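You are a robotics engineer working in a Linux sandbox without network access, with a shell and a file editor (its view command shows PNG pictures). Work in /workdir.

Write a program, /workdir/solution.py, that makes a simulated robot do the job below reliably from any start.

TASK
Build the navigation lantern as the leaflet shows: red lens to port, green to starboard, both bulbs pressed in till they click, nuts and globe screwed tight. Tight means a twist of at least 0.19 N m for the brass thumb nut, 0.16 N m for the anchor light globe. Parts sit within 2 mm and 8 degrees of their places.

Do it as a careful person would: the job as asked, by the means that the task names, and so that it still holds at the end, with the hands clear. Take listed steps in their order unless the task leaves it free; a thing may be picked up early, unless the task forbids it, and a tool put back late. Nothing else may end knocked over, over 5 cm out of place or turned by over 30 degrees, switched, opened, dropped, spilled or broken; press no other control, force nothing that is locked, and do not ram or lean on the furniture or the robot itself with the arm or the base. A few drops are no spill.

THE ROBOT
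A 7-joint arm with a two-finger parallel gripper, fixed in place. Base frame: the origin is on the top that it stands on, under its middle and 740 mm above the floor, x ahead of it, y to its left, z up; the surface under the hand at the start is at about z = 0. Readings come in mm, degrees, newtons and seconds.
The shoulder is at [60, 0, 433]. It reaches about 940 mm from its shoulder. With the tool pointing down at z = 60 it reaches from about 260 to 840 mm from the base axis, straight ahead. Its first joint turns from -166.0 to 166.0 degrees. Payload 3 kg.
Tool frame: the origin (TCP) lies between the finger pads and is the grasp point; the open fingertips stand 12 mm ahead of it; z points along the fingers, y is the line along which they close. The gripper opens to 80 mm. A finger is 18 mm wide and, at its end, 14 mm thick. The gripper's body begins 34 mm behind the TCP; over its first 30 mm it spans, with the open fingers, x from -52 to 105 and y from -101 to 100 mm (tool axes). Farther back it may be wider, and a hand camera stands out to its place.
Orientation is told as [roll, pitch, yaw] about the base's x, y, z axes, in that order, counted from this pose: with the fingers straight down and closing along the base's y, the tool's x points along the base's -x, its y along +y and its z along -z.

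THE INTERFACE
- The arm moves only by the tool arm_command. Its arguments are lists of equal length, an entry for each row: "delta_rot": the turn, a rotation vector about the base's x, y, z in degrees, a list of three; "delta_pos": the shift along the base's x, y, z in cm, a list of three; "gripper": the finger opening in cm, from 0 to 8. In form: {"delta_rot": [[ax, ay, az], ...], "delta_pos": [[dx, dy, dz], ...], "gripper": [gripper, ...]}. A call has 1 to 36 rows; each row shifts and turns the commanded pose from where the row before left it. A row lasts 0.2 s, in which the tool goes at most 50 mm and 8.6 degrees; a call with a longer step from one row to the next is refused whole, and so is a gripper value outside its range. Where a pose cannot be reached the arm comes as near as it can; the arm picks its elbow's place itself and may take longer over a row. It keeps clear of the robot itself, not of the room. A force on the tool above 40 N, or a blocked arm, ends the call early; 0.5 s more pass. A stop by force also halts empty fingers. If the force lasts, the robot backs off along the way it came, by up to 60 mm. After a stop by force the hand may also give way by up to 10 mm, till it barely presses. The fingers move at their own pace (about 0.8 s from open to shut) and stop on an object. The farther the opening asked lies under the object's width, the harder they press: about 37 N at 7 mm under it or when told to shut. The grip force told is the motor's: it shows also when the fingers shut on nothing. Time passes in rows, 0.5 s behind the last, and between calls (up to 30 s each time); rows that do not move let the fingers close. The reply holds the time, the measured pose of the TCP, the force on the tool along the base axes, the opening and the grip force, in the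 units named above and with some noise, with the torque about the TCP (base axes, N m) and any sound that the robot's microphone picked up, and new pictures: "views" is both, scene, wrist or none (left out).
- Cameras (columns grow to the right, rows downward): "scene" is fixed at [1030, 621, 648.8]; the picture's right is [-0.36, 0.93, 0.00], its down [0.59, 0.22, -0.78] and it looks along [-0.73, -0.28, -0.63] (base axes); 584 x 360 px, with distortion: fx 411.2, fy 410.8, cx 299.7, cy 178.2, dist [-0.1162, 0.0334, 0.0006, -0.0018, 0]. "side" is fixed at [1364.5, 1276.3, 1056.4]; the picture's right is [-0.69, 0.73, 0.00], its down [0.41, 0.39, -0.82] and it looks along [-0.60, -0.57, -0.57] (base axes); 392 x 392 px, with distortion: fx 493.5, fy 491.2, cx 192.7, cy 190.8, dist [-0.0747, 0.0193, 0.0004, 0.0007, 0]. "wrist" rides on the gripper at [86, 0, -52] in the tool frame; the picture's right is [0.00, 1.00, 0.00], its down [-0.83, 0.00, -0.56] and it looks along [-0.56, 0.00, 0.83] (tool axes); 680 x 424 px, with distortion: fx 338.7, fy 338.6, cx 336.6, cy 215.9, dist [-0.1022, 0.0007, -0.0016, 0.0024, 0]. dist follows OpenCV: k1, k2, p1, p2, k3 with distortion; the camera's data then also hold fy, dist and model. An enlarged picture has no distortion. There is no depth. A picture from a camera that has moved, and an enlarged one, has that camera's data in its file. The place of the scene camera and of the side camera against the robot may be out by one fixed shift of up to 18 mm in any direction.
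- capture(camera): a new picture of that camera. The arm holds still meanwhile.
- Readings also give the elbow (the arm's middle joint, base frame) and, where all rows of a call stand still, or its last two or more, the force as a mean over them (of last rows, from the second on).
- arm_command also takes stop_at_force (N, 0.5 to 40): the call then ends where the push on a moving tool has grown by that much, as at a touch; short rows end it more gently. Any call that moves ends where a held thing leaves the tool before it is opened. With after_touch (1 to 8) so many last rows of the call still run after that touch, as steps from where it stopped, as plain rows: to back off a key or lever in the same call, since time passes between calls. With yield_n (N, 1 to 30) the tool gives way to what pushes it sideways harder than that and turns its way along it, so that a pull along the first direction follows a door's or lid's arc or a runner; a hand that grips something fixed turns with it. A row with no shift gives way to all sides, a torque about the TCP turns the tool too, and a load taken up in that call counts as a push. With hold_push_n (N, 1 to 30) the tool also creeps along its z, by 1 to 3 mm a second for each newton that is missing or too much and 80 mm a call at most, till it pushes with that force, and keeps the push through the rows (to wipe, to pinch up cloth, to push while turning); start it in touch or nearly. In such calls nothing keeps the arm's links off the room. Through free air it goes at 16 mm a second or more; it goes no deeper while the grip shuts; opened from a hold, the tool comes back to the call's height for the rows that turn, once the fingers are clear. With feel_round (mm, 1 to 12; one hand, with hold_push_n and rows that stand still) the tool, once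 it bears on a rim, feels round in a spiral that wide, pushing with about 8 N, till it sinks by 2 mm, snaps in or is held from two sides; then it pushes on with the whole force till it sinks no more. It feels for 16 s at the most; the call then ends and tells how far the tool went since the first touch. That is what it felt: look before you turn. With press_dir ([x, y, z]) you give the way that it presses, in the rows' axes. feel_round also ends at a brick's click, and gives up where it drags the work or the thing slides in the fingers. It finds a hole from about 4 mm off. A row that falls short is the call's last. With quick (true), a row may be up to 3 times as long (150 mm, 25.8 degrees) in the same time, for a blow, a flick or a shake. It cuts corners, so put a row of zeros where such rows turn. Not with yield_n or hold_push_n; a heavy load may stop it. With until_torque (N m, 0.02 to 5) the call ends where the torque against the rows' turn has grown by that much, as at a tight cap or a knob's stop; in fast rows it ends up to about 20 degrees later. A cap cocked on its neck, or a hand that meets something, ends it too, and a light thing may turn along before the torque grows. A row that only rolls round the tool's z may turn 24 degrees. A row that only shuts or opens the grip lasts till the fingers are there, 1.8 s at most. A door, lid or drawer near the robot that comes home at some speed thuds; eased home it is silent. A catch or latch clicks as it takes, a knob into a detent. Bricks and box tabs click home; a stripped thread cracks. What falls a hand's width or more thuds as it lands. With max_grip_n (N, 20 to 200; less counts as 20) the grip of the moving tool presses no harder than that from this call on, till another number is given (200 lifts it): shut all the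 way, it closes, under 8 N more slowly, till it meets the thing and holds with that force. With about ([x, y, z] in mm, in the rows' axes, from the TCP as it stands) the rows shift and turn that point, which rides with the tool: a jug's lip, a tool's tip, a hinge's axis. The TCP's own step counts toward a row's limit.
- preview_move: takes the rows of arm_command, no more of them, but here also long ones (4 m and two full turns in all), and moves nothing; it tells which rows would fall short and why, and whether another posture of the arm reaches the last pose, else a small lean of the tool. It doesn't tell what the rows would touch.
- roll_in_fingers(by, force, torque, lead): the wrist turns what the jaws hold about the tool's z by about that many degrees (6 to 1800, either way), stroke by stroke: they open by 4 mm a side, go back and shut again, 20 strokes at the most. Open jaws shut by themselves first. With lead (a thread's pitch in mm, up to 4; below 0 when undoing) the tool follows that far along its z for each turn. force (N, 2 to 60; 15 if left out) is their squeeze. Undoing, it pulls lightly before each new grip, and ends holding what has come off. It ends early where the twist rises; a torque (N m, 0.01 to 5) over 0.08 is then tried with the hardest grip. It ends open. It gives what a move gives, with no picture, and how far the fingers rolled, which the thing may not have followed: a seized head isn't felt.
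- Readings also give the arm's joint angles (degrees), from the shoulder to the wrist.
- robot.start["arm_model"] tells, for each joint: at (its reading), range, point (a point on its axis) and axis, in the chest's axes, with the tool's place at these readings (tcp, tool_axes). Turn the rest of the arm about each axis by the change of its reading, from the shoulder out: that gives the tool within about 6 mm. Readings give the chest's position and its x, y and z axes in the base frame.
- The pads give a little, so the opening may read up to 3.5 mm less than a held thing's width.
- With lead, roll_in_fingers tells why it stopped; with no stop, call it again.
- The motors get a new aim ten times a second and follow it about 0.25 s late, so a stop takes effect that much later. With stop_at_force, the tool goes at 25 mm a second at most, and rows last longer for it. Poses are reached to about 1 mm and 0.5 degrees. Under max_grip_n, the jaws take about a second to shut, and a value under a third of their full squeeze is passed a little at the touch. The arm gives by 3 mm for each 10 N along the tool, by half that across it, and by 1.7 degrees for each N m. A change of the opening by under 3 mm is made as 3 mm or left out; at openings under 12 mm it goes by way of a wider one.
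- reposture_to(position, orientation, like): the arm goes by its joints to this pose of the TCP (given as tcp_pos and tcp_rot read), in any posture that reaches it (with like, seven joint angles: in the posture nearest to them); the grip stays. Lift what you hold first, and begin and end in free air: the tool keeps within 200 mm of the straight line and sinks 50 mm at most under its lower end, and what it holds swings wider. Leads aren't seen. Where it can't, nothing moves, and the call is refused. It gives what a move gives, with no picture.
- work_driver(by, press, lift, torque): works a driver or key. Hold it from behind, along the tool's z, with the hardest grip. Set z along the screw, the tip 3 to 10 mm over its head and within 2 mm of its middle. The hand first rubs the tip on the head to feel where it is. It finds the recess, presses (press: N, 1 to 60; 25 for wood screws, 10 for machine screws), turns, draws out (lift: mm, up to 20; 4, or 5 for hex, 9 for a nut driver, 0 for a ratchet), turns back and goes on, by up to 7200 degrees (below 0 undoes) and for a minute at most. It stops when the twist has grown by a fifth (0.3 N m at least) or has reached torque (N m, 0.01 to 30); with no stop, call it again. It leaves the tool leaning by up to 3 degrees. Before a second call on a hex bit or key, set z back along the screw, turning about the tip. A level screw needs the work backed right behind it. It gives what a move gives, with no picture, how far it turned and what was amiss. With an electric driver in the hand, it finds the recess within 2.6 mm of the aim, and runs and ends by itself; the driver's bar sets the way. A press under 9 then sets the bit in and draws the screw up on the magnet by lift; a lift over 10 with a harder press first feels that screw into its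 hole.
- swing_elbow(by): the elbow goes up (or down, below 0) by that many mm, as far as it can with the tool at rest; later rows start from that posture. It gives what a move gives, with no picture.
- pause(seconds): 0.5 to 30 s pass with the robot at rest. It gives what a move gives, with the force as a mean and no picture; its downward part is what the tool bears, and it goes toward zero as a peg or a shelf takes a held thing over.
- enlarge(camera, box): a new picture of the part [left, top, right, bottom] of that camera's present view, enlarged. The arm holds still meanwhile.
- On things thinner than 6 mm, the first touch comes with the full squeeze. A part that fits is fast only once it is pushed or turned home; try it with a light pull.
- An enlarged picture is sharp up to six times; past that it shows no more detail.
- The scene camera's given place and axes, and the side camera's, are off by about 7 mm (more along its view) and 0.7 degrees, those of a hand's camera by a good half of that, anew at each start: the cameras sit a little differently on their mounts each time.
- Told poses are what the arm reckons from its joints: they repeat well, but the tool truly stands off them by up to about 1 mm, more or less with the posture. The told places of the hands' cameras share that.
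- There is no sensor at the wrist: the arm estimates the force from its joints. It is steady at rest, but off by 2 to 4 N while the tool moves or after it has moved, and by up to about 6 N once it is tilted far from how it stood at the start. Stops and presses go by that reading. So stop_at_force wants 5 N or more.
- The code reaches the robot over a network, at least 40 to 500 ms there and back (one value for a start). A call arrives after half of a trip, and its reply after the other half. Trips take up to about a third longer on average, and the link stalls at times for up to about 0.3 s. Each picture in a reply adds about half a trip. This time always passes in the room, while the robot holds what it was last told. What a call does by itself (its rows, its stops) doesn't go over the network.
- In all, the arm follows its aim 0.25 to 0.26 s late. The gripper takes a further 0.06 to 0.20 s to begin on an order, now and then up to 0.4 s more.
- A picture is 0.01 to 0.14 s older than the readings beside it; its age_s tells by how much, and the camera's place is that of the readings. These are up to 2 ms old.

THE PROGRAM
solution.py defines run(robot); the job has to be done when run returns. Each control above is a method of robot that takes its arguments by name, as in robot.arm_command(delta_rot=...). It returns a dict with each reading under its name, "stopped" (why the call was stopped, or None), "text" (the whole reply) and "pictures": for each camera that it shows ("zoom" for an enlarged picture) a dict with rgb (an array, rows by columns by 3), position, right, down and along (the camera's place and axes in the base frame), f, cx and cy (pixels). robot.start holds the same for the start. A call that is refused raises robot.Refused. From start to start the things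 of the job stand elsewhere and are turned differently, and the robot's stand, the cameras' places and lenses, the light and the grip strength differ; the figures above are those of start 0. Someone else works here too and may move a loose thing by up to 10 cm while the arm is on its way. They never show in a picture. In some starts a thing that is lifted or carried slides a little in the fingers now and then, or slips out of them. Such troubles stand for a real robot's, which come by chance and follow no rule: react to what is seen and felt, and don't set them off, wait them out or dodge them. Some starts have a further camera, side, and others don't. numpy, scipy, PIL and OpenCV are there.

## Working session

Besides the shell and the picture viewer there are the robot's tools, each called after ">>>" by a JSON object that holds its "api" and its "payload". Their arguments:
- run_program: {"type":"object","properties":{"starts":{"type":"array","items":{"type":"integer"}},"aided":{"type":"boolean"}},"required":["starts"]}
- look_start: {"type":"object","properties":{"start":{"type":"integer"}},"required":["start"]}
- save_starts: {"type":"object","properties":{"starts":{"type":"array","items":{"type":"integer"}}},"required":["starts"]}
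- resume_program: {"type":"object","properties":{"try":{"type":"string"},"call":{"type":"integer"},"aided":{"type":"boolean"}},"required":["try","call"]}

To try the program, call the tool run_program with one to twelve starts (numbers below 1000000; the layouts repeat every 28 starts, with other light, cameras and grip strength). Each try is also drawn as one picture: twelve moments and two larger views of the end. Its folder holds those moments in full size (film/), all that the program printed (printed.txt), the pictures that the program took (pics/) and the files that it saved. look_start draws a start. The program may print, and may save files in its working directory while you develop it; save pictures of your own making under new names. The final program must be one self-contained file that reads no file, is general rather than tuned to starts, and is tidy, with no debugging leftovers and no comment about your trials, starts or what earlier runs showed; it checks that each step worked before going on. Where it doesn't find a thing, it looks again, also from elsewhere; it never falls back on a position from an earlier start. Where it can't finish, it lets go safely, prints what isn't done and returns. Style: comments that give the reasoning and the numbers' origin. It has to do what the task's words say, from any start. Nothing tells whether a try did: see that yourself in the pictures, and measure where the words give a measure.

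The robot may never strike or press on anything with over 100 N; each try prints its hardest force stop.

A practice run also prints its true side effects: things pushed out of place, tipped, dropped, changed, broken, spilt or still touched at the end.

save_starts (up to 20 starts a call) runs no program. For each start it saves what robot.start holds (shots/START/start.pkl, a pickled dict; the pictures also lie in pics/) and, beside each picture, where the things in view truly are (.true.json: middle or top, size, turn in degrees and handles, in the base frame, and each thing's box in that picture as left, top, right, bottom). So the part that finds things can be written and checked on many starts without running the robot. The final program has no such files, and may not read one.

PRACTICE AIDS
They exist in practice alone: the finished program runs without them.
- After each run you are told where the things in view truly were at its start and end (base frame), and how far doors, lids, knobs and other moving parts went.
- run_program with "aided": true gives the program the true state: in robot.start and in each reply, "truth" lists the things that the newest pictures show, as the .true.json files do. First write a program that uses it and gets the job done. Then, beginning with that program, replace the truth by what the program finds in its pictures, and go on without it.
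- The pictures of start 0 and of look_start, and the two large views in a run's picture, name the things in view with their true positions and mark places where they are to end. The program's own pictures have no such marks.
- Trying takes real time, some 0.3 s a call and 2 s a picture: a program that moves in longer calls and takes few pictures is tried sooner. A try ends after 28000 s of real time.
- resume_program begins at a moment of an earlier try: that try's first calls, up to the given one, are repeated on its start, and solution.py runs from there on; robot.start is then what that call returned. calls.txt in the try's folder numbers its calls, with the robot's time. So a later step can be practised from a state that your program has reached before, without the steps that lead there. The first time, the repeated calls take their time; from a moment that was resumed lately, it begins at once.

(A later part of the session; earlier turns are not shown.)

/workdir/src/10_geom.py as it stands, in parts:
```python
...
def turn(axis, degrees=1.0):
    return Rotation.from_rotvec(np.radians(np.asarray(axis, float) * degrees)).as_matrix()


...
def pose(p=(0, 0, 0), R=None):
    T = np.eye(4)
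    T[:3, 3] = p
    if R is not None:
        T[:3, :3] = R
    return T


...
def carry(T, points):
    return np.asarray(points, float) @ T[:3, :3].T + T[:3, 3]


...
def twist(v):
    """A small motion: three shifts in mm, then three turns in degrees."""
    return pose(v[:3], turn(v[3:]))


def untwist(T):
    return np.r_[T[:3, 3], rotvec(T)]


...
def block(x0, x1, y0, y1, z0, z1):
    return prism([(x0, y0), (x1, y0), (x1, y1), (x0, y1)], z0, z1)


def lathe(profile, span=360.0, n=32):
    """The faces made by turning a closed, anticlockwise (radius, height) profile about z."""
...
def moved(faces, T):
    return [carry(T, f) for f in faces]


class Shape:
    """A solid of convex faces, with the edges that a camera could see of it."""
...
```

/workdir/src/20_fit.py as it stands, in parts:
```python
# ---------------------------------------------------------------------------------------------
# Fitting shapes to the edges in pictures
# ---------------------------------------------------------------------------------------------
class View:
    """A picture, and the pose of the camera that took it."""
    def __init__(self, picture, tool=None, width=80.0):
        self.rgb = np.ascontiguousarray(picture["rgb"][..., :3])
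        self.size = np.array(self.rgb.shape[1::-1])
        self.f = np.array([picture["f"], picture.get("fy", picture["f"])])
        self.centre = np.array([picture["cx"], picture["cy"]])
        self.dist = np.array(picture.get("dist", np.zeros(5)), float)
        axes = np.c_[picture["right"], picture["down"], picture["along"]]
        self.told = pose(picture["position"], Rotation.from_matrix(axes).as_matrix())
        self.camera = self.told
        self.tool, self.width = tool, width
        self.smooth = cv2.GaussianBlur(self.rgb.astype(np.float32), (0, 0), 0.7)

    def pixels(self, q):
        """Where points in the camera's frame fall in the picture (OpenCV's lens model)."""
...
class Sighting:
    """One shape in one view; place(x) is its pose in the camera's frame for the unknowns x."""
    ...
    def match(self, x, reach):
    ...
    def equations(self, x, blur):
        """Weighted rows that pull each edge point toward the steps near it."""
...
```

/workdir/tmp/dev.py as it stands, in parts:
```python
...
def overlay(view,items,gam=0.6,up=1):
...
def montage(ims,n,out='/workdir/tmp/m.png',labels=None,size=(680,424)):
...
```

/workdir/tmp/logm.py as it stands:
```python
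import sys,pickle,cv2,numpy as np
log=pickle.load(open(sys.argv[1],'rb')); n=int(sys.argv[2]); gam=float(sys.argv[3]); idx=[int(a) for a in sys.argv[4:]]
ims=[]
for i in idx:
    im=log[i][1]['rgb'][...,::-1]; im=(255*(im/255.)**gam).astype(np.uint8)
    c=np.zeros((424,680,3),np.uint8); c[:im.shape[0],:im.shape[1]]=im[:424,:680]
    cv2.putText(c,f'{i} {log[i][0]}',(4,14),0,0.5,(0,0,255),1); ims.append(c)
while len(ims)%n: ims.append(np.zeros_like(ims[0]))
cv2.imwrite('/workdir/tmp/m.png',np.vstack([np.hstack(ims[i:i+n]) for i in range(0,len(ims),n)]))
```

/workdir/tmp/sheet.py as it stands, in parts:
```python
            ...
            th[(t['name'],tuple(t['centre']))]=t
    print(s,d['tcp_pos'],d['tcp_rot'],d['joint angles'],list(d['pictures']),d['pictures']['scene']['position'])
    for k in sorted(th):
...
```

View /workdir/tmp/m.png

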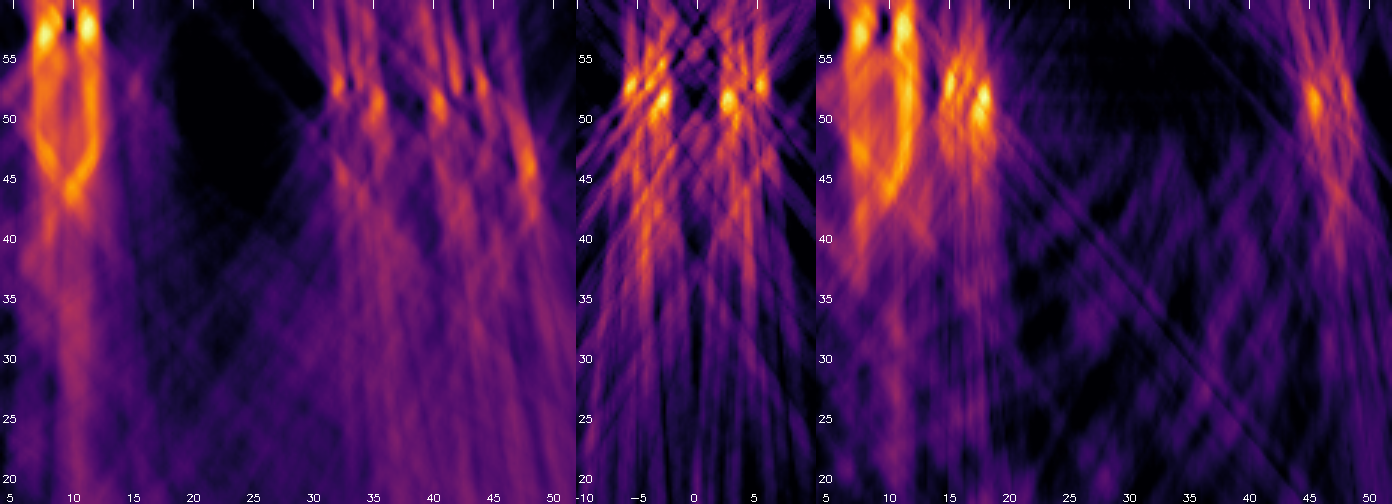

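```bash
cd /workdir; cat > tmp/geo.py <<'E'
exec(open('/workdir/tmp/dev.py').read())
def fitgeo(build,names,g0,gs,views,T0,ps,vs=(.4,.4,.4,.04,.04,.04),reach=3,blockers=None,inner=.5,count=500):
    """views: list of (View, T_cam_world). unknown: geometry, pose, per-view"""
    g0=np.array(g0,float); ng=len(g0); n=ng+6+6*len(views)
    spread=np.r_[gs,ps,np.tile(vs,len(views))]; x=np.zeros(n)
    place=lambda x,i: twist(x[ng+6+6*i:ng+12+6*i])@views[i][1]@T0@twist(x[ng:ng+6])
    blur=reach/2
    while True:
        shs=build(*(g0+x[:ng])); dsh=[build(*(g0+x[:ng]+.002*e)) for e in np.eye(ng)]
        rows=[]; sup=[]
        for i,(v,_) in enumerate(views):
          for m,sh in enumerate(shs):
            bl=[(o,place(x,i)) for o in shs if o is not sh]+([] if blockers is None else [(b,place(x,i)) for b in blockers])
            s=Sighting(v,sh,lambda y:place(x,i)@twist(y),bl,inner=inner,count=count); s.match(np.zeros(6),2.5*blur)
            if not s.seen: continue
            P=s.points; run=sh.end-sh.start; t=np.clip(((P[:,None]-sh.start)*run).sum(2)/(run*run).sum(1),0,1)
            k=np.linalg.norm(sh.start+run*t[...,None]-P[:,None],axis=2).argmin(1); t=t[np.arange(len(P)),k][:,None]
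            T=place(x,i); sigma=max(.8,blur*s.scale)
            w=s.worth*np.exp(-.5*(s.offsets/sigma)**2); b=w.argmax(1); ar=np.arange(len(P)); miss=s.offsets[ar,b]; w=np.sqrt(w[ar,b]*np.where(s.rim,1,inner)*100/count)/max(.4,.5*sigma)
            s.equations(np.zeros(6),blur); sup.append(round(float(s.support),2))
            J=np.zeros((len(P),n)); mv=lambda T,P:((v.pixels(carry(T,P))-s.uv)*s.normal).sum(1)
            for j in range(ng): d=dsh[j][m]; J[:,j]=mv(T,d.start[k]*(1-t)+d.end[k]*t)/.002
            for j in list(range(ng,ng+6))+list(range(ng+6+6*i,ng+12+6*i)): J[:,j]=mv(place(x+.01*np.eye(n)[j],i),P)/.01
            rows.append((J*w[:,None],miss*w))
        rows.append((np.diag(1/spread),-x/spread))
        J=np.vstack([r[0] for r in rows]); x=x+np.linalg.lstsq(J,np.concatenate([r[1] for r in rows]),rcond=None)[0]
        if blur<.08: break
        blur*=.8
    sd=np.sqrt(np.diag(np.linalg.inv(J.T@J)))
    print(', '.join('%s=%.2f(%.2f)'%a for a in zip(names.split(),g0+x[:ng],sd)),'| pose',untwist(T0@twist(x[ng:ng+6])),'support',sup)
    shs=build(*(g0+x[:ng]))
    fitgeo.T=[place(x,i) for i in range(len(views))]
    return [overlay(v,[(sh,place(x,i)) for sh in shs]) for i,(v,_) in enumerate(views)]
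E
cat > tmp/parts1.py <<'E'
exec(open('/workdir/tmp/geo.py').read())
log=pickle.load(open('/workdir/runs/005_start2/log.pkl','rb'))
x,cams=pickle.load(open('/workdir/tmp/cal005.pkl','rb'))
def vs(*ii): 
    out=[]
    for i in ii:
        v=View(log[i][1]); out.append((v,inv(v.told@twist(x[:6]))))
    return out
ims=[]
PS=[2,2,.7,.05,.05,3]
def screen(L,t,fw,ft,f0,H): return [Shape(block(-L/2,L/2-ft,-t/2,t/2,0,H)+block(L/2-ft,L/2,-t/2,t/2,0,f0)+block(L/2-ft,L/2,-fw/2,fw/2,f0,H))]
ims+=fitgeo(screen,'L t fw ft f0 H',[27,5,16,3.5,8,46],[.5,.5,.5,.5,2,.5],vs(28,29,30),pose([388,597,9],turn(Z,-33)),PS)
def lens(r0,r1,span,H): return [Shape(lathe([(r1,0),(r1,H),(r0,H),(r0,0)],span,24))]
ims+=fitgeo(lens,'r0 r1 span H',[36,40,116,45],[.5,.5,3,.5],vs(31,32,33),pose([149,730,9],turn(Z,26))@pose([-29.5,0,0]),PS)
ims+=fitgeo(lens,'r0 r1 span H',[36,40,93,45],[.5,.5,3,.5],vs(34,35,36),pose([170,451,9],turn(Z,78))@pose([-32.5,0,0]),PS)
def bulb(rb,hb,r,H,c0,c1): return [Shape(lathe([(0,0),(rb-c0,0),(rb,c0),(rb,hb),(r,hb),(r,H-c1),(r-c1,H),(0,H)]))]
ims+=fitgeo(bulb,'rb hb r H c0 c1',[7.5,14,12,40,1,2],[.5,1,.3,.3,.3,.5],vs(37,38),pose([444,512,21],turn(Z,-25)@turn(Y,90))@pose([0,0,-20]),[2,2,2,4,1,.01])
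def deck(R,t,rl,rh,rc,H,ri,rs,hs,rsi):
    f=lathe([(0,0),(R,0),(R,t),(rc,t),(rc,H),(ri,H),(ri,t),(rs,t),(rs,hs),(rsi,hs),(rsi,t),(0,t)],n=48)
    for a in (0,112.5,-112.5): f+=moved(lathe([(rl,0),(rl,t),(rh,t),(rh,0)],n=20),pose(R=turn(Z,a))@pose([57,0,0]))
    return [Shape(f)]
ims+=fitgeo(deck,'R t rl rh rc H ri rs hs rsi',[47,4,7.5,3.6,19,18,15,8.5,17,5],[1,.5,.5,.5,1,.3,1,1,2,.5],vs(39,40),pose([361,195,9]),PS)
def nut(r,h0,H,rh,rb): return [Shape(lathe([(rb,0),(rb,h0),(r,h0),(r,H),(rh,H),(rh,0)]))]
ims+=fitgeo(nut,'r h0 H rh rb',[12.2,4,15,3.2,7],[.3,1,.3,.3,.01],vs(43,44),pose([271,203,9]),PS)
def globe(r0,h0,r1,h1,r2,H): return [Shape(lathe([(0,0),(r0,0),(r0,h0),(r1,h0),(r1,h1),(r2,h1),(r2,H),(0,H)]))]
ims+=fitgeo(globe,'r0 h0 r1 h1 r2 H',[26.6,12,24,52,25,56],[.5,2,1,1,1,.3],vs(45,46),pose([290,33,9]),PS)
montage(ims,4,size=(500,312))
E
python3 tmp/parts1.py
```

```text
L=27.05(0.05), t=4.99(0.02), fw=15.67(0.04), ft=3.16(0.02), f0=7.55(0.06), H=45.32(0.10) | pose [387.95 596.98   9.84   0.04   0.01 -33.52] support [0.99, 0.86, 0.98]
r0=35.99(0.07), r1=40.24(0.08), span=115.85(0.11), H=44.30(0.10) | pose [122.03 717.12   9.58   0.01  -0.03  25.74] support [0.95, 1.0, 1.0]
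r0=36.08(0.07), r1=40.00(0.08), span=93.29(0.12), H=44.39(0.09) | pose [162.85 419.77   9.63  -0.03  -0.08  78.01] support [0.98, 1.0, 0.99]
rb=7.54(0.02), hb=13.91(0.04), r=12.01(0.04), H=39.93(0.12), c0=1.25(0.02), c1=1.13(0.06) | pose [426.29 520.51  21.38  19.5   89.08 -19.29] support [1.0, 0.93]
R=47.84(0.03), t=3.55(0.08), rl=7.99(0.03), rh=3.51(0.04), rc=19.81(0.04), H=17.63(0.08), ri=16.35(0.04), rs=9.19(0.04), hs=16.07(0.11), rsi=5.53(0.06) | pose [360.59 195.     9.83  -0.01  -0.05  -0.12] support [0.82, 0.84]
r=12.50(0.03), h0=5.00(0.06), H=15.06(0.07), rh=3.36(0.01), rb=7.00(0.01) | pose [270.84 203.16   9.28   0.05  -0.03  -0.71] support [0.79, 0.64]
r0=25.51(0.06), h0=17.58(0.11), r1=25.53(0.06), h1=53.76(0.16), r2=26.42(0.05), H=53.83(0.14) | pose [289.66  33.32   6.02  -0.03  -0.09  -0.99] support [0.92, 0.96]
```

View /workdir/tmp/m.png

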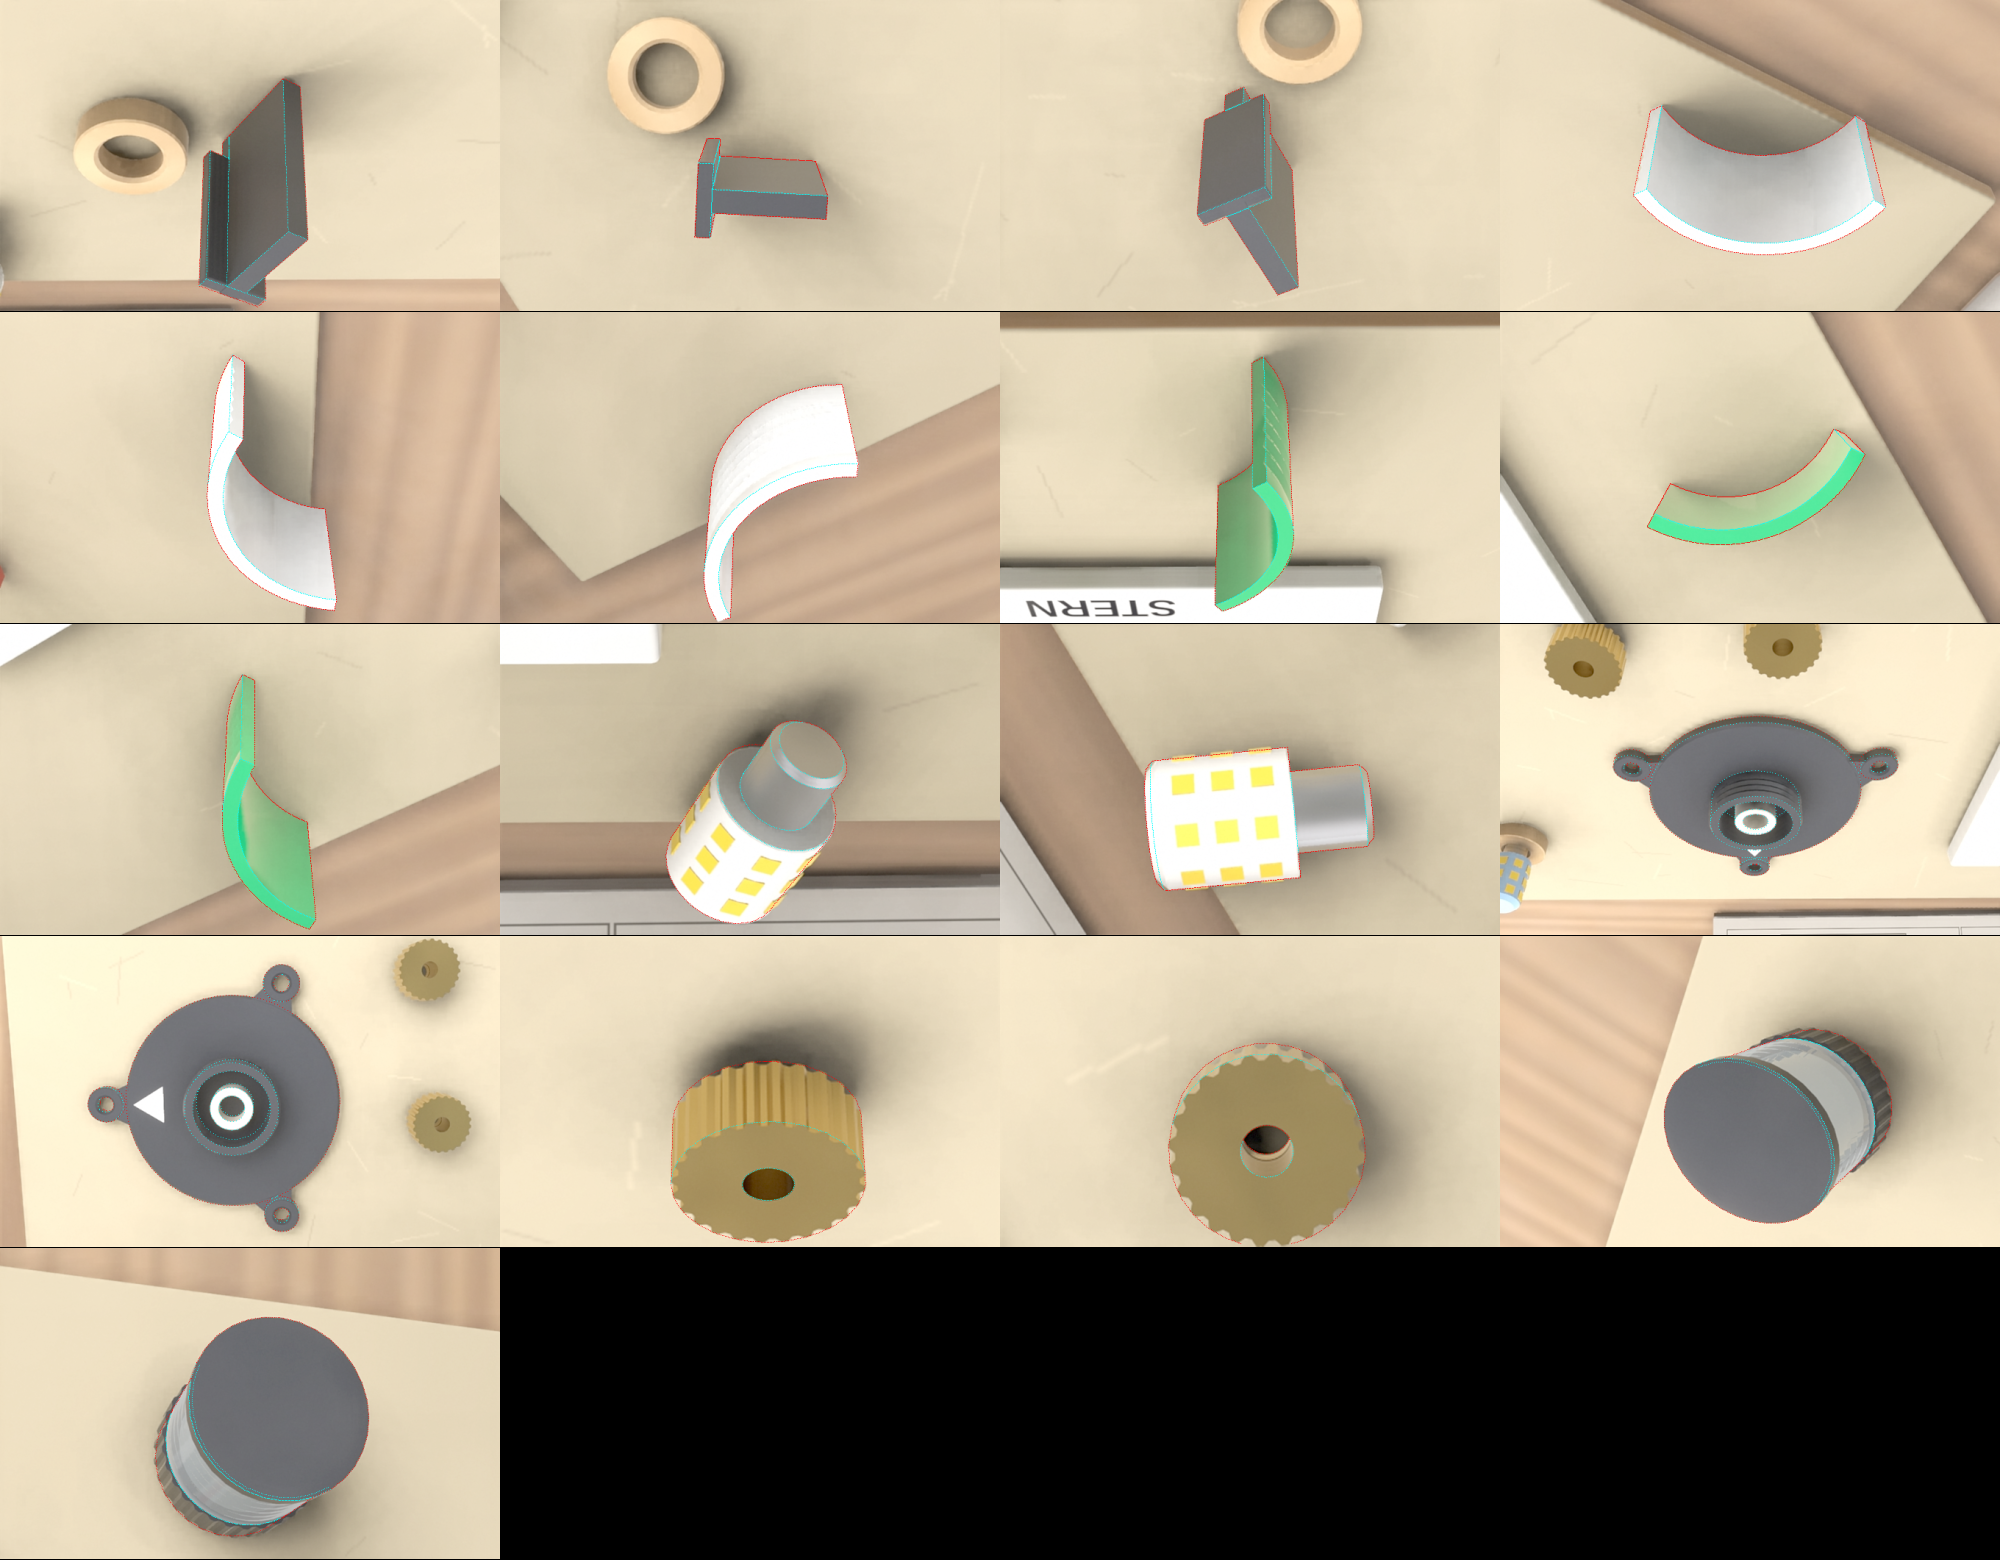

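```bash
cd /workdir
cat > solution.py <<'E'
import numpy as np, cv2, os, time, pickle
from scipy.spatial.transform import Rotation as Rot
R0=np.diag([-1.,1,-1])
def toR(rpy): return Rot.from_euler('xyz',rpy,degrees=True).as_matrix()@R0
CAMP=np.array([86,0,-52.]); CAMZ=np.array([-0.56,0,0.83])
def run(robot):
    st={'g':8,'last':robot.start}
    log=[]
    def show(tag,r): print(tag,r['time'],r['tcp_pos'],r['tcp_rot'],r['joint angles'],r['wrist_force'],r['stopped']); st['last']=r
    def go(p,R,g=None,views=None,hold=2):
        if np.shape(R)==(3,): R=toR(R)
        if g is not None: st['g']=g
        g=st['g']; l=st['last']
        p=np.array(p,float)
        dr=Rot.from_matrix(R@toR(l['tcp_rot']).T).as_rotvec(degrees=True); dp=p-l['tcp_pos']
        n=int(max(1,np.ceil(np.linalg.norm(dp)/40),np.ceil(np.linalg.norm(dr)/8)))
        kw={} if views is None else {'views':views}
        r=robot.arm_command(delta_pos=[list(dp/n/10)]*n+[[0,0,0]]*hold,delta_rot=[list(dr/n)]*n+[[0,0,0]]*hold,gripper=[g]*(n+hold),**kw)
        show(np.round(p,1),r)
        return r
    w0=robot.start['pictures']['wrist']; R=toR(robot.start['tcp_rot'])
    Xp=R.T@(w0['position']-robot.start['tcp_pos']); XR=R.T@np.c_[w0['right'],w0['down'],w0['along']]
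    def zoom(tag,pt,rad,cam='wrist'):
        r=st['last']
        if cam=='wrist':
            R=toR(r['tcp_rot']); C=R@XR; c=np.array(r['tcp_pos'])+R@Xp; w=w0
        else:
            w=robot.start['pictures'][cam]; C=np.c_[w['right'],w['down'],w['along']]; c=w['position']
        q=C.T@(np.array(pt,float)-c)
        uv,_=cv2.projectPoints(q[None],np.zeros(3),np.zeros(3),np.array([[w['f'],0,w['cx']],[0,w['fy'],w['cy']],[0,0,1]]),w['dist'])
        u,v=uv.ravel(); h=w['f']*rad/q[2]; H,W=w['rgb'].shape[:2]
        box=[max(0,u-h*W/H),max(0,v-h),min(W,u+h*W/H),min(H,v+h)]
        z=robot.enlarge(camera=cam,box=[int(b) for b in box])
        log.append((tag,z['pictures']['zoom'],{k:v for k,v in z.items() if k not in('pictures','truth')},r['tcp_pos'],r['tcp_rot'],r['width']))
    def look(pt,dist,yaw,pitch):
        R=Rot.from_euler('z',yaw,degrees=True).as_matrix()@toR([0,pitch,0])
        p=np.array(pt)-R@(CAMP+dist*CAMZ)
        go(p,R)
    def rep(p,rpy,like=None):
        try:
            r=robot.reposture_to(position=list(map(float,p)),orientation=list(map(float,rpy)),**({'like':like} if like else {})); show('rep',r); return r
        except robot.Refused as e: print('refused',e)
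    # start 26: foot 320,395; green flat at 119,616
    go([320,395,250],[0,0,0]); go([320,395,250],[0,0,0]); go([320,395,250],[0,0,0])
    for d in ([.3,0,0],[.3,0,0],[-.3,0,0],[-.3,0,0],[0,.3,0],[0,.3,0],[0,-.3,0],[0,0,-1],[0,0,-1],[0,0,-20],[0,0,0]):
        show(d,robot.arm_command(delta_pos=[list(np.array(d)/10)],delta_rot=[[0,0,0]],gripper=[8]))
    print(robot.preview_move(delta_pos=[[-15,-30,-20]],delta_rot=[[0,0,0]],gripper=[8]))
    print(robot.preview_move(delta_pos=[[5,5,-5]],delta_rot=[[0,0,0]],gripper=[8]))
    print(robot.preview_move(delta_pos=[[0,0,0]]*2,delta_rot=[[0,0,-90]]*2,gripper=[8]*2))
    r=robot.swing_elbow(by=-60); show('swing',r); print(r['text'])
    r=robot.swing_elbow(by=200); show('swing',r); print(r['text'])
    r=rep([320,395,250],[0,0,0],[56,5,0,145,0,30,56]); print(r['text'])
    rep([320,395,250],[0,0,-170],[56,5,0,145,0,30,-134])
    rep([320,395,250],[0,0,-45],[56,5,0,145,0,30,100])
    rep([400,100,250],[0,0,0],[15,5,0,145,0,30,15])
    rep([200,600,200],[0,0,90],[75,30,0,115,0,35,-15])
    F=[320,395,40]
    for i,(yaw,pitch,d) in enumerate([(0,0,260),(90,20,260),(180,0,260)]):
        look(F,d,yaw,pitch); zoom('footw%d'%i,F,125)
    rep([200,600,200],[0,0,90],[75,30,0,115,0,35,-15])
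    for k,(yaw,pitch) in enumerate([(30,25),(120,-20),(60,-25)]):
        look([119,616,12],200,yaw,pitch); zoom('flat%d'%k,[119,616,12],36)
    for t in robot.start['truth']:
        c=t['centre']
        if t['name'] in('red side lens',):
            for k,yaw in enumerate((167,77)):
                look(c,220,yaw,-30 if k else -15); zoom('red%d'%k,c,34)
    rep([330,330,250],[0,0,0],[56,5,0,145,0,30,56])
    for t in robot.start['truth']:
        c=t['centre']
        if t['name'] in('anchor light globe','small lantern bulb'):
            for k,(yaw,pitch) in enumerate([(-30,25),(-90,0),(180,-20)]):
                R=Rot.from_euler('z',yaw,degrees=True).as_matrix()@toR([0,pitch,0])
                e=Rot.from_matrix(R@R0).as_euler('xyz',degrees=True)
                if rep(np.array(c)-R@(CAMP+260*CAMZ),e,[20,5,0,145,0,30,(20-yaw+209)%360-209]): zoom(t['name'][:7]+'%d'%k,c,t['size'][2]*.8)
    rep([330,330,250],[0,0,0],[56,5,0,145,0,30,56])
    sc=robot.start['pictures']['scene']['position']; print(sc)
    P=np.array([330,480,250.])
    v=P-sc; v/=np.linalg.norm(v); az=np.degrees(np.arctan2(v[1],v[0])); el=np.degrees(np.arcsin(-v[2])); print(az,el)
    # tool lying across the line of sight, seen along its y and then along its x
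    z=np.cross(v,np.cross(v,[0,0,1])); z/=np.linalg.norm(z)
    for tag,y in (('alongy',v),('alongx',np.cross(z,v)),('alongy2',-v)):
        R=np.c_[np.cross(y,z),y,z]; e=Rot.from_matrix(R@R0).as_euler('xyz',degrees=True)
        if rep(P,e): zoom(tag,P-z*70,120,'scene'); zoom(tag+'f',P-z*20,60,'scene')
    pickle.dump(log,open('log.pkl','wb'))
E
grep -A15 '^26 ' tmp/all.txt
```

```text
26 [320.1, 428.4, 278.6] [0.0, 0.0, 0.0] [59.0, 5.7, -0.2, 136.7, 0.0, 37.6, 58.7] ['scene', 'wrist', 'side'] [ 16.6 995.  753. ]
     anchor light globe [263.0, 49.0, 37.0] [54.0, 54.0, 56.0] 104.0 0 r=268
     brass thumb nut [145.0, 265.0, 17.0] [25.0, 25.0, 15.0] 160.0 0 r=302
     brass thumb nut [278.0, 116.0, 17.0] [25.0, 25.0, 15.0] 161.0 0 r=301
     brass thumb nut [279.0, 207.0, 17.0] [25.0, 25.0, 15.0] 57.0 0 r=347
     green side lens [119.0, 616.0, 12.0] [15.0, 58.0, 45.0] -151.0 90 r=627
     lantern deck [369.0, 195.0, 18.0] [120.0, 113.0, 18.0] -90.0 0 r=417
     lantern foot [320.0, 395.0, 58.0] [200.0, 170.0, 98.0] -90.0 0 r=508
     lantern kit board [295.0, 395.0, 9.0] [840.0, 330.0, 17.0] -90.0 0 r=493
     lantern leaflet [581.0, 432.0, 133.0] [420.0, 193.0, 265.0] -90.0 0 r=724
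     large lantern bulb [450.0, 483.0, 21.0] [24.0, 24.0, 40.0] 84.0 90 r=660
     light screen [173.0, 500.0, 32.0] [27.0, 16.0, 46.0] -25.0 0 r=529
     light screen [280.0, 615.0, 32.0] [27.0, 16.0, 46.0] 51.0 0 r=676
     red side lens [316.0, 747.0, 32.0] [15.0, 58.0, 45.0] 77.0 0 r=811
     small lantern bulb [335.0, 105.0, 18.0] [18.0, 18.0, 38.0] -59.0 90 r=351
     white stern lens [199.0, 644.0, 32.0] [21.0, 68.0, 45.0] -3.0 0 r=674
```

>>> {"api": "run_program", "payload": {"starts": [26], "aided": true}}

```text
start 26: the program ran to its end; ended at 118 s after 64 calls; force stops 0; side effects: none; picture: runs/006_start26/film.png
truly, at the start (base frame, mm): light screen middle [173.0, 500.0, 32.0], turned -25.0 degrees; light screen middle [280.0, 615.0, 32.0], turned 51.0 degrees; red side lens middle [316.0, 747.0, 32.0], turned 77.0 degrees; white stern lens middle [199.0, 644.0, 32.0], turned -3.0 degrees; green side lens middle [119.0, 616.0, 12.0], turned -151.0 degrees; lantern deck middle [369.0, 195.0, 18.0], turned -90.0 degrees; large lantern bulb middle [450.0, 483.0, 21.0], turned 84.0 degrees; small lantern bulb middle [335.0, 105.0, 18.0], turned -59.0 degrees; brass thumb nut middle [145.0, 265.0, 17.0], turned 160.0 degrees; brass thumb nut middle [279.0, 207.0, 17.0], turned 57.0 degrees; brass thumb nut middle [278.0, 116.0, 17.0], turned 161.0 degrees; anchor light globe middle [263.0, 49.0, 37.0], turned 104.0 degrees; lantern foot middle [320.0, 395.0, 58.0], turned -90.0 degrees; lantern kit board middle [295.0, 395.0, 9.0], turned -90.0 degrees; lantern leaflet middle [581.0, 432.0, 133.0], turned -90.0 degrees
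truly, at the end (base frame, mm): light screen middle [173.0, 500.0, 32.0], turned -25.0 degrees; light screen middle [280.0, 615.0, 32.0], turned 51.0 degrees; red side lens middle [316.0, 747.0, 32.0], turned 77.0 degrees; white stern lens middle [199.0, 644.0, 32.0], turned -3.0 degrees; green side lens middle [119.0, 616.0, 12.0], turned -151.0 degrees; lantern deck middle [369.0, 195.0, 18.0], turned -90.0 degrees; large lantern bulb middle [450.0, 483.0, 21.0], turned 84.0 degrees; small lantern bulb middle [335.0, 105.0, 18.0], turned -59.0 degrees; brass thumb nut middle [145.0, 265.0, 17.0], turned 160.0 degrees; brass thumb nut middle [279.0, 207.0, 17.0], turned 57.0 degrees; brass thumb nut middle [278.0, 116.0, 17.0], turned 161.0 degrees; anchor light globe middle [263.0, 49.0, 37.0], turned 104.0 degrees; lantern foot middle [320.0, 395.0, 58.0], turned -90.0 degrees; lantern kit board middle [295.0, 395.0, 9.0], turned -90.0 degrees; lantern leaflet middle [581.0, 432.0, 133.0], turned -90.0 degrees
 [261.2, 394.7, 204.5] [-0.3, -0.2, 0.0] [79.7, 9.1, -15.7, 148.2, 5.4, 23.4, 59.2] [-0.6, -1.1, 0.4] None
[320.  395.  214.3] 43.8 [320.2, 394.7, 215.0] [0.1, 20.2, 90.2] [70.2, 17.1, -10.6, 129.7, -8.9, 51.4, -24.0] [0.6, -1.7, -0.9] None
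[379.6 395.  203.8] 47.5 [379.8, 394.8, 203.6] [0.0, -0.1, -180.0] [46.8, 16.6, 3.9, 135.7, -2.3, 27.8, -127.5] [-0.6, -0.6, 0.2] None
rep 51.2 [199.8, 600.1, 199.4] [-0.1, 0.1, 90.1] [76.3, 30.5, 0.6, 112.5, -0.7, 37.1, -12.7] [0.1, -0.7, 0.0] None
[140.3 628.3 126.3] 54.0 [140.5, 627.8, 127.0] [0.1, 24.7, 30.0] [77.6, 48.7, 0.8, 90.1, 20.5, 59.8, 34.9] [-0.9, 0.9, 0.0] None
[150.7 561.1 110.2] 57.8 [150.8, 561.5, 110.7] [0.1, -19.8, 120.1] [52.6, 40.1, 24.0, 128.7, -3.2, 0.9, -47.2] [-1.5, -1.1, 0.0] None
[ 83.1 553.9 104.3] 60.5 [83.1, 553.4, 104.2] [0.1, -24.9, 59.9] [111.1, 41.6, -11.7, 129.2, 46.9, -12.5, -4.1] [-0.3, -0.8, -0.7] None
[383.9 731.3 148.5] 64.5 [377.8, 727.2, 147.6] [-0.2, -15.4, 164.8] [57.0, 82.4, 21.2, 27.6, -6.4, 74.3, -102.3] [-1.0, -0.2, 1.6] None
[294.1 652.  126.5] 68.2 [293.0, 651.8, 125.9] [0.0, -29.9, 76.9] [64.8, 47.9, 8.0, 109.1, 16.0, -6.7, -24.6] [-0.3, -0.7, -0.1] None
rep 71.0 [330.3, 329.7, 250.0] [0.0, 0.0, 0.1] [51.3, -0.9, -0.7, 151.4, 0.0, 29.5, 50.6] [0.6, -0.3, 1.0] None
rep 73.2 [347.9, 97.4, 191.6] [0.4, 24.9, -30.0] [30.9, 0.3, -18.0, 160.2, 26.5, 41.2, 19.6] [-1.3, -0.7, 0.1] None
rep 76.4 [335.2, 164.1, 182.2] [-0.3, 0.1, -90.0] [6.2, -0.9, 25.4, 169.7, 3.2, 11.3, 118.5] [0.5, 0.9, 0.2] None
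rep 84.2 [447.2, 105.5, 151.9] [-0.2, -20.0, -179.8] [9.8, 18.2, 3.9, 141.6, 5.5, 39.9, -171.3] [-1.4, 0.4, 0.5] None
rep 89.6 [276.6, 41.6, 210.5] [0.1, 24.9, -30.0] [-0.1, -15.7, 4.4, 173.8, 21.2, 45.0, 15.8] [-0.4, 0.6, 0.1] None
rep 93.0 [262.7, 108.3, 201.3] [0.0, 0.0, -90.1] [-47.0, 25.8, 90.3, 163.3, 120.9, -30.5, 8.6] [0.1, 0.3, -0.8] None
rep 98.3 [375.5, 48.9, 170.8] [-0.2, -20.2, -179.9] [2.1, 6.2, 5.6, 156.8, 3.7, 37.1, -175.6] [-0.7, -0.5, -0.1] None
rep 104.7 [330.2, 330.0, 249.2] [-0.2, 0.2, 0.2] [29.9, -0.9, 20.9, 151.3, 0.7, 29.8, 50.0] [0.0, -1.3, 0.3] None
[ 16.6 995.  753. ]
-58.677660544631365 39.83997215644217
rep 111.5 [329.7, 480.3, 249.9] [-39.6, 0.0, -148.7] [5.7, 23.0, 50.5, 133.3, 50.7, 25.2, -205.0] [-1.4, 1.2, 0.5] None
rep 114.5 [330.3, 479.8, 249.6] [0.0, -39.7, 121.1] [59.0, 15.5, -4.5, 130.8, 71.0, 39.5, -125.9] [-1.5, 0.8, 0.5] None
rep 117.7 [329.9, 479.7, 250.6] [39.8, -0.3, 31.1] [60.6, 15.4, -6.0, 131.0, 71.5, 39.7, -36.3] [-1.5, 0.2, 1.3] None
```

```bash
cd /workdir; d=$(ls -d runs/*start26 | tail -1); head -c 7000 $d/printed.txt | cut -c1-900 | grep -v chest;  python3 -c "
import pickle
print([(i,l[0]) for i,l in enumerate(pickle.load(open('$d/log.pkl','rb')))])"
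```

```text
[320. 395. 250.] 1.4 [320.0, 395.2, 250.1] [0.0, 0.0, 0.0] [57.6, 5.4, -0.9, 142.7, 0.2, 31.8, 56.6] [-0.7, -0.6, -0.2] None
[320. 395. 250.] 2.6 [320.0, 395.2, 250.1] [0.0, 0.0, 0.0] [57.6, 5.5, -0.9, 142.7, 0.2, 31.8, 56.6] [-0.6, -0.6, -0.2] None
[320. 395. 250.] 3.8 [320.0, 395.2, 250.1] [0.0, 0.0, 0.0] [57.6, 5.5, -0.9, 142.7, 0.2, 31.8, 56.6] [-0.6, -0.7, -0.2] None
[0.3, 0, 0] 4.6 [320.0, 395.2, 250.1] [0.0, 0.0, 0.0] [57.6, 5.5, -0.9, 142.7, 0.2, 31.8, 56.6] [-0.6, -0.7, -0.2] None
[0.3, 0, 0] 5.4 [320.0, 395.2, 250.1] [0.0, 0.0, 0.0] [57.6, 5.5, -0.9, 142.7, 0.2, 31.8, 56.6] [-0.6, -0.6, -0.3] None
[-0.3, 0, 0] 6.2 [320.0, 395.2, 250.1] [0.0, 0.0, 0.0] [57.6, 5.5, -0.9, 142.7, 0.2, 31.8, 56.6] [-0.6, -0.5, -0.2] None
[-0.3, 0, 0] 7.0 [320.0, 395.2, 250.1] [0.0, 0.0, 0.0] [57.6, 5.5, -0.9, 142.7, 0.2, 31.8, 56.6] [-0.6, -0.7, -0.3] None
[0, 0.3, 0] 7.9 [320.0, 395.2, 250.1] [0.0, 0.0, 0.0] [57.6, 5.5, -0.9, 142.7, 0.2, 31.8, 56.6] [-0.7, -0.6, -0.2] None
[0, 0.3, 0] 8.7 [320.0, 395.2, 250.1] [0.0, 0.0, 0.0] [57.6, 5.5, -0.9, 142.7, 0.2, 31.8, 56.6] [-0.6, -0.6, -0.2] None
[0, -0.3, 0] 9.5 [320.0, 395.2, 250.1] [0.0, 0.0, 0.0] [57.6, 5.5, -0.9, 142.7, 0.2, 31.8, 56.6] [-0.7, -0.5, -0.2] None
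[0, 0, -1] 10.3 [320.0, 395.1, 249.1] [0.0, 0.0, 0.0] [57.5, 5.6, -0.9, 142.7, 0.2, 31.7, 56.6] [-0.2, 0.2, -0.1] None
[0, 0, -1] 11.1 [319.9, 395.2, 247.9] [0.0, 0.0, 0.0] [57.5, 5.8, -0.9, 142.7, 0.2, 31.5, 56.6] [-0.8, 0.8, 0.4] None
[0, 0, -20] 11.9 [319.9, 395.1, 227.4] [0.0, 0.0, 0.0] [57.4, 8.7, -0.7, 142.8, 0.2, 28.4, 56.5] [-0.2, -0.2, -0.2] None
[0, 0, 0] 12.8 [319.7, 394.9, 227.2] [0.0, 0.0, 0.0] [57.4, 8.7, -0.7, 142.9, 0.2, 28.4, 56.5] [-0.3, 0.2, -0.4] None
{'stopped': None, 'text': "would fall short: row 1 (row 1: the arm would meet the robot's body; short by 54.0 mm and 0.0 degrees; no clear posture reaches the last pose from here)", 'would fall short': "row 1 (row 1: the arm would meet the robot's body; short by 54.0 mm and 0.0 degrees; no clear posture reaches the last pose from here)", 'truth': [{'name': 'light screen', 'centre': [173.0, 500.0, 32.0], 'size': [27.0, 16.0, 46.0], 'yaw': -25.0, 'tilt': 0, 'foot_top_z': [9.0, 55.0]}, {'name': 'light screen', 'centre': [280.0, 615.0, 32.0], 'size': [27.0, 16.0, 46.0], 'yaw': 51.0, 'tilt': 0, 'foot_top_z': [9.0, 55.0]}, {'name': 'red side lens', 'centre': [316.0, 747.0, 32.0], 'size': [15.0, 58.0, 45.0], 'yaw': 77.0, 'tilt': 0, 'foot_top_z': [9.0, 54.0]}, {'name': 'white stern lens', 'centre': [199.0, 644.0, 32.0], 'size': [21.0, 68.0, 45.0], 'yaw': -3.0, 'tilt': 0, 'foot_top_z': [9.0, 54.0
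{'stopped': None, 'text': 'every row is in reach', 'every row is in reach': '', 'truth': [{'name': 'light screen', 'centre': [173.0, 500.0, 32.0], 'size': [27.0, 16.0, 46.0], 'yaw': -25.0, 'tilt': 0, 'foot_top_z': [9.0, 55.0]}, {'name': 'light screen', 'centre': [280.0, 615.0, 32.0], 'size': [27.0, 16.0, 46.0], 'yaw': 51.0, 'tilt': 0, 'foot_top_z': [9.0, 55.0]}, {'name': 'red side lens', 'centre': [316.0, 747.0, 32.0], 'size': [15.0, 58.0, 45.0], 'yaw': 77.0, 'tilt': 0, 'foot_top_z': [9.0, 54.0]}, {'name': 'white stern lens', 'centre': [199.0, 644.0, 32.0], 'size': [21.0, 68.0, 45.0], 'yaw': -3.0, 'tilt': 0, 'foot_top_z': [9.0, 54.0]}, {'name': 'green side lens', 'centre': [119.0, 616.0, 12.0], 'size': [15.0, 58.0, 45.0], 'yaw': -151.0, 'tilt': 90, 'foot_top_z': [0.0, 24.0]}, {'name': 'lantern deck', 'centre': [369.0, 195.0, 18.0], 'size': [120.0, 113.0, 18.0], 'yaw': -90.0, 'tilt': 0, '
{'stopped': None, 'text': "would fall short: row 2 (row 2: the arm would meet the robot's body; short by 0.0 mm and 76.0 degrees; another posture of the arm reaches the last pose)", 'would fall short': "row 2 (row 2: the arm would meet the robot's body; short by 0.0 mm and 76.0 degrees; another posture of the arm reaches the last pose)", 'truth': [{'name': 'light screen', 'centre': [173.0, 500.0, 32.0], 'size': [27.0, 16.0, 46.0], 'yaw': -25.0, 'tilt': 0, 'foot_top_z': [9.0, 55.0]}, {'name': 'light screen', 'centre': [280.0, 615.0, 32.0], 'size': [27.0, 16.0, 46.0], 'yaw': 51.0, 't
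[(0, 'footw0'), (1, 'footw1'), (2, 'footw2'), (3, 'flat0'), (4, 'flat1'), (5, 'flat2'), (6, 'red0'), (7, 'red1'), (8, 'small l0'), (9, 'small l1'), (10, 'small l2'), (11, 'anchor 0'), (12, 'anchor 1'), (13, 'anchor 2'), (14, 'alongy'), (15, 'alongyf'), (16, 'alongx'), (17, 'alongxf'), (18, 'alongy2'), (19, 'alongy2f')]
```

```bash
cd /workdir; d=$(ls -d runs/*start26 | tail -1); grep -E -A12 '^swing' $d/printed.txt | grep -vE 'chest|wrist|width|grasp|tcp' | cut -c1-200 | head -24;  grep -E '^rep|refused' $d/printed.txt | head -5; python3 tmp/logm.py $d/log.pkl 3 0.7 3 4 5 6 7 9 12 13 10 14 16 18
```

```text
swing 15.7 [320.1, 394.8, 227.4] [0.0, -0.1, 0.0] [-21.1, 35.8, 73.9, 138.8, -53.8, 44.2, 93.8] [-0.3, -1.0, 0.7] None
time: 15.7
joint angles: [-21.1, 35.8, 73.9, 138.8, -53.8, 44.2, 93.8]
elbow: [277.9, 1.0, 676.1]
swing 17.6 [319.7, 394.8, 227.2] [0.1, 0.0, 0.0] [21.2, 10.6, 33.9, 142.7, -12.2, 29.0, 65.4] [-0.2, -0.2, -0.4] None
time: 17.6
joint angles: [21.2, 10.6, 33.9, 142.7, -12.2, 29.0, 65.4]
elbow: [159.9, 88.1, 730.9]
out of reach, approached as far as the arm can: row 1
rep 19.4 [320.0, 395.1, 249.6] [-0.2, 0.1, 0.0] [56.6, 5.6, 0.0, 142.5, -0.1, 32.1, 56.7] [-0.8, -0.4, -2.1] None
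rep 24.6 [319.8, 395.0, 249.6] [0.1, 0.2, -169.9] [47.7, 5.5, 8.9, 142.8, -2.0, 31.6, -131.8] [0.1, -0.2, 0.5] None
rep 30.9 [320.5, 395.0, 249.5] [-0.1, -0.2, -44.8] [58.0, 5.6, -1.4, 142.6, -0.1, 31.9, 101.5] [0.8, 0.2, 0.1] None
rep 33.9 [400.1, 99.8, 250.4] [0.1, 0.0, 0.0] [0.4, -12.4, 17.8, 164.2, 8.2, 27.9, 10.7] [-0.7, 0.9, -0.7] None
rep 36.8 [199.3, 599.9, 199.5] [0.1, 0.0, 89.9] [74.9, 30.4, 2.1, 112.6, -1.6, 37.0, -12.0] [0.4, -0.2, 0.9] None
```

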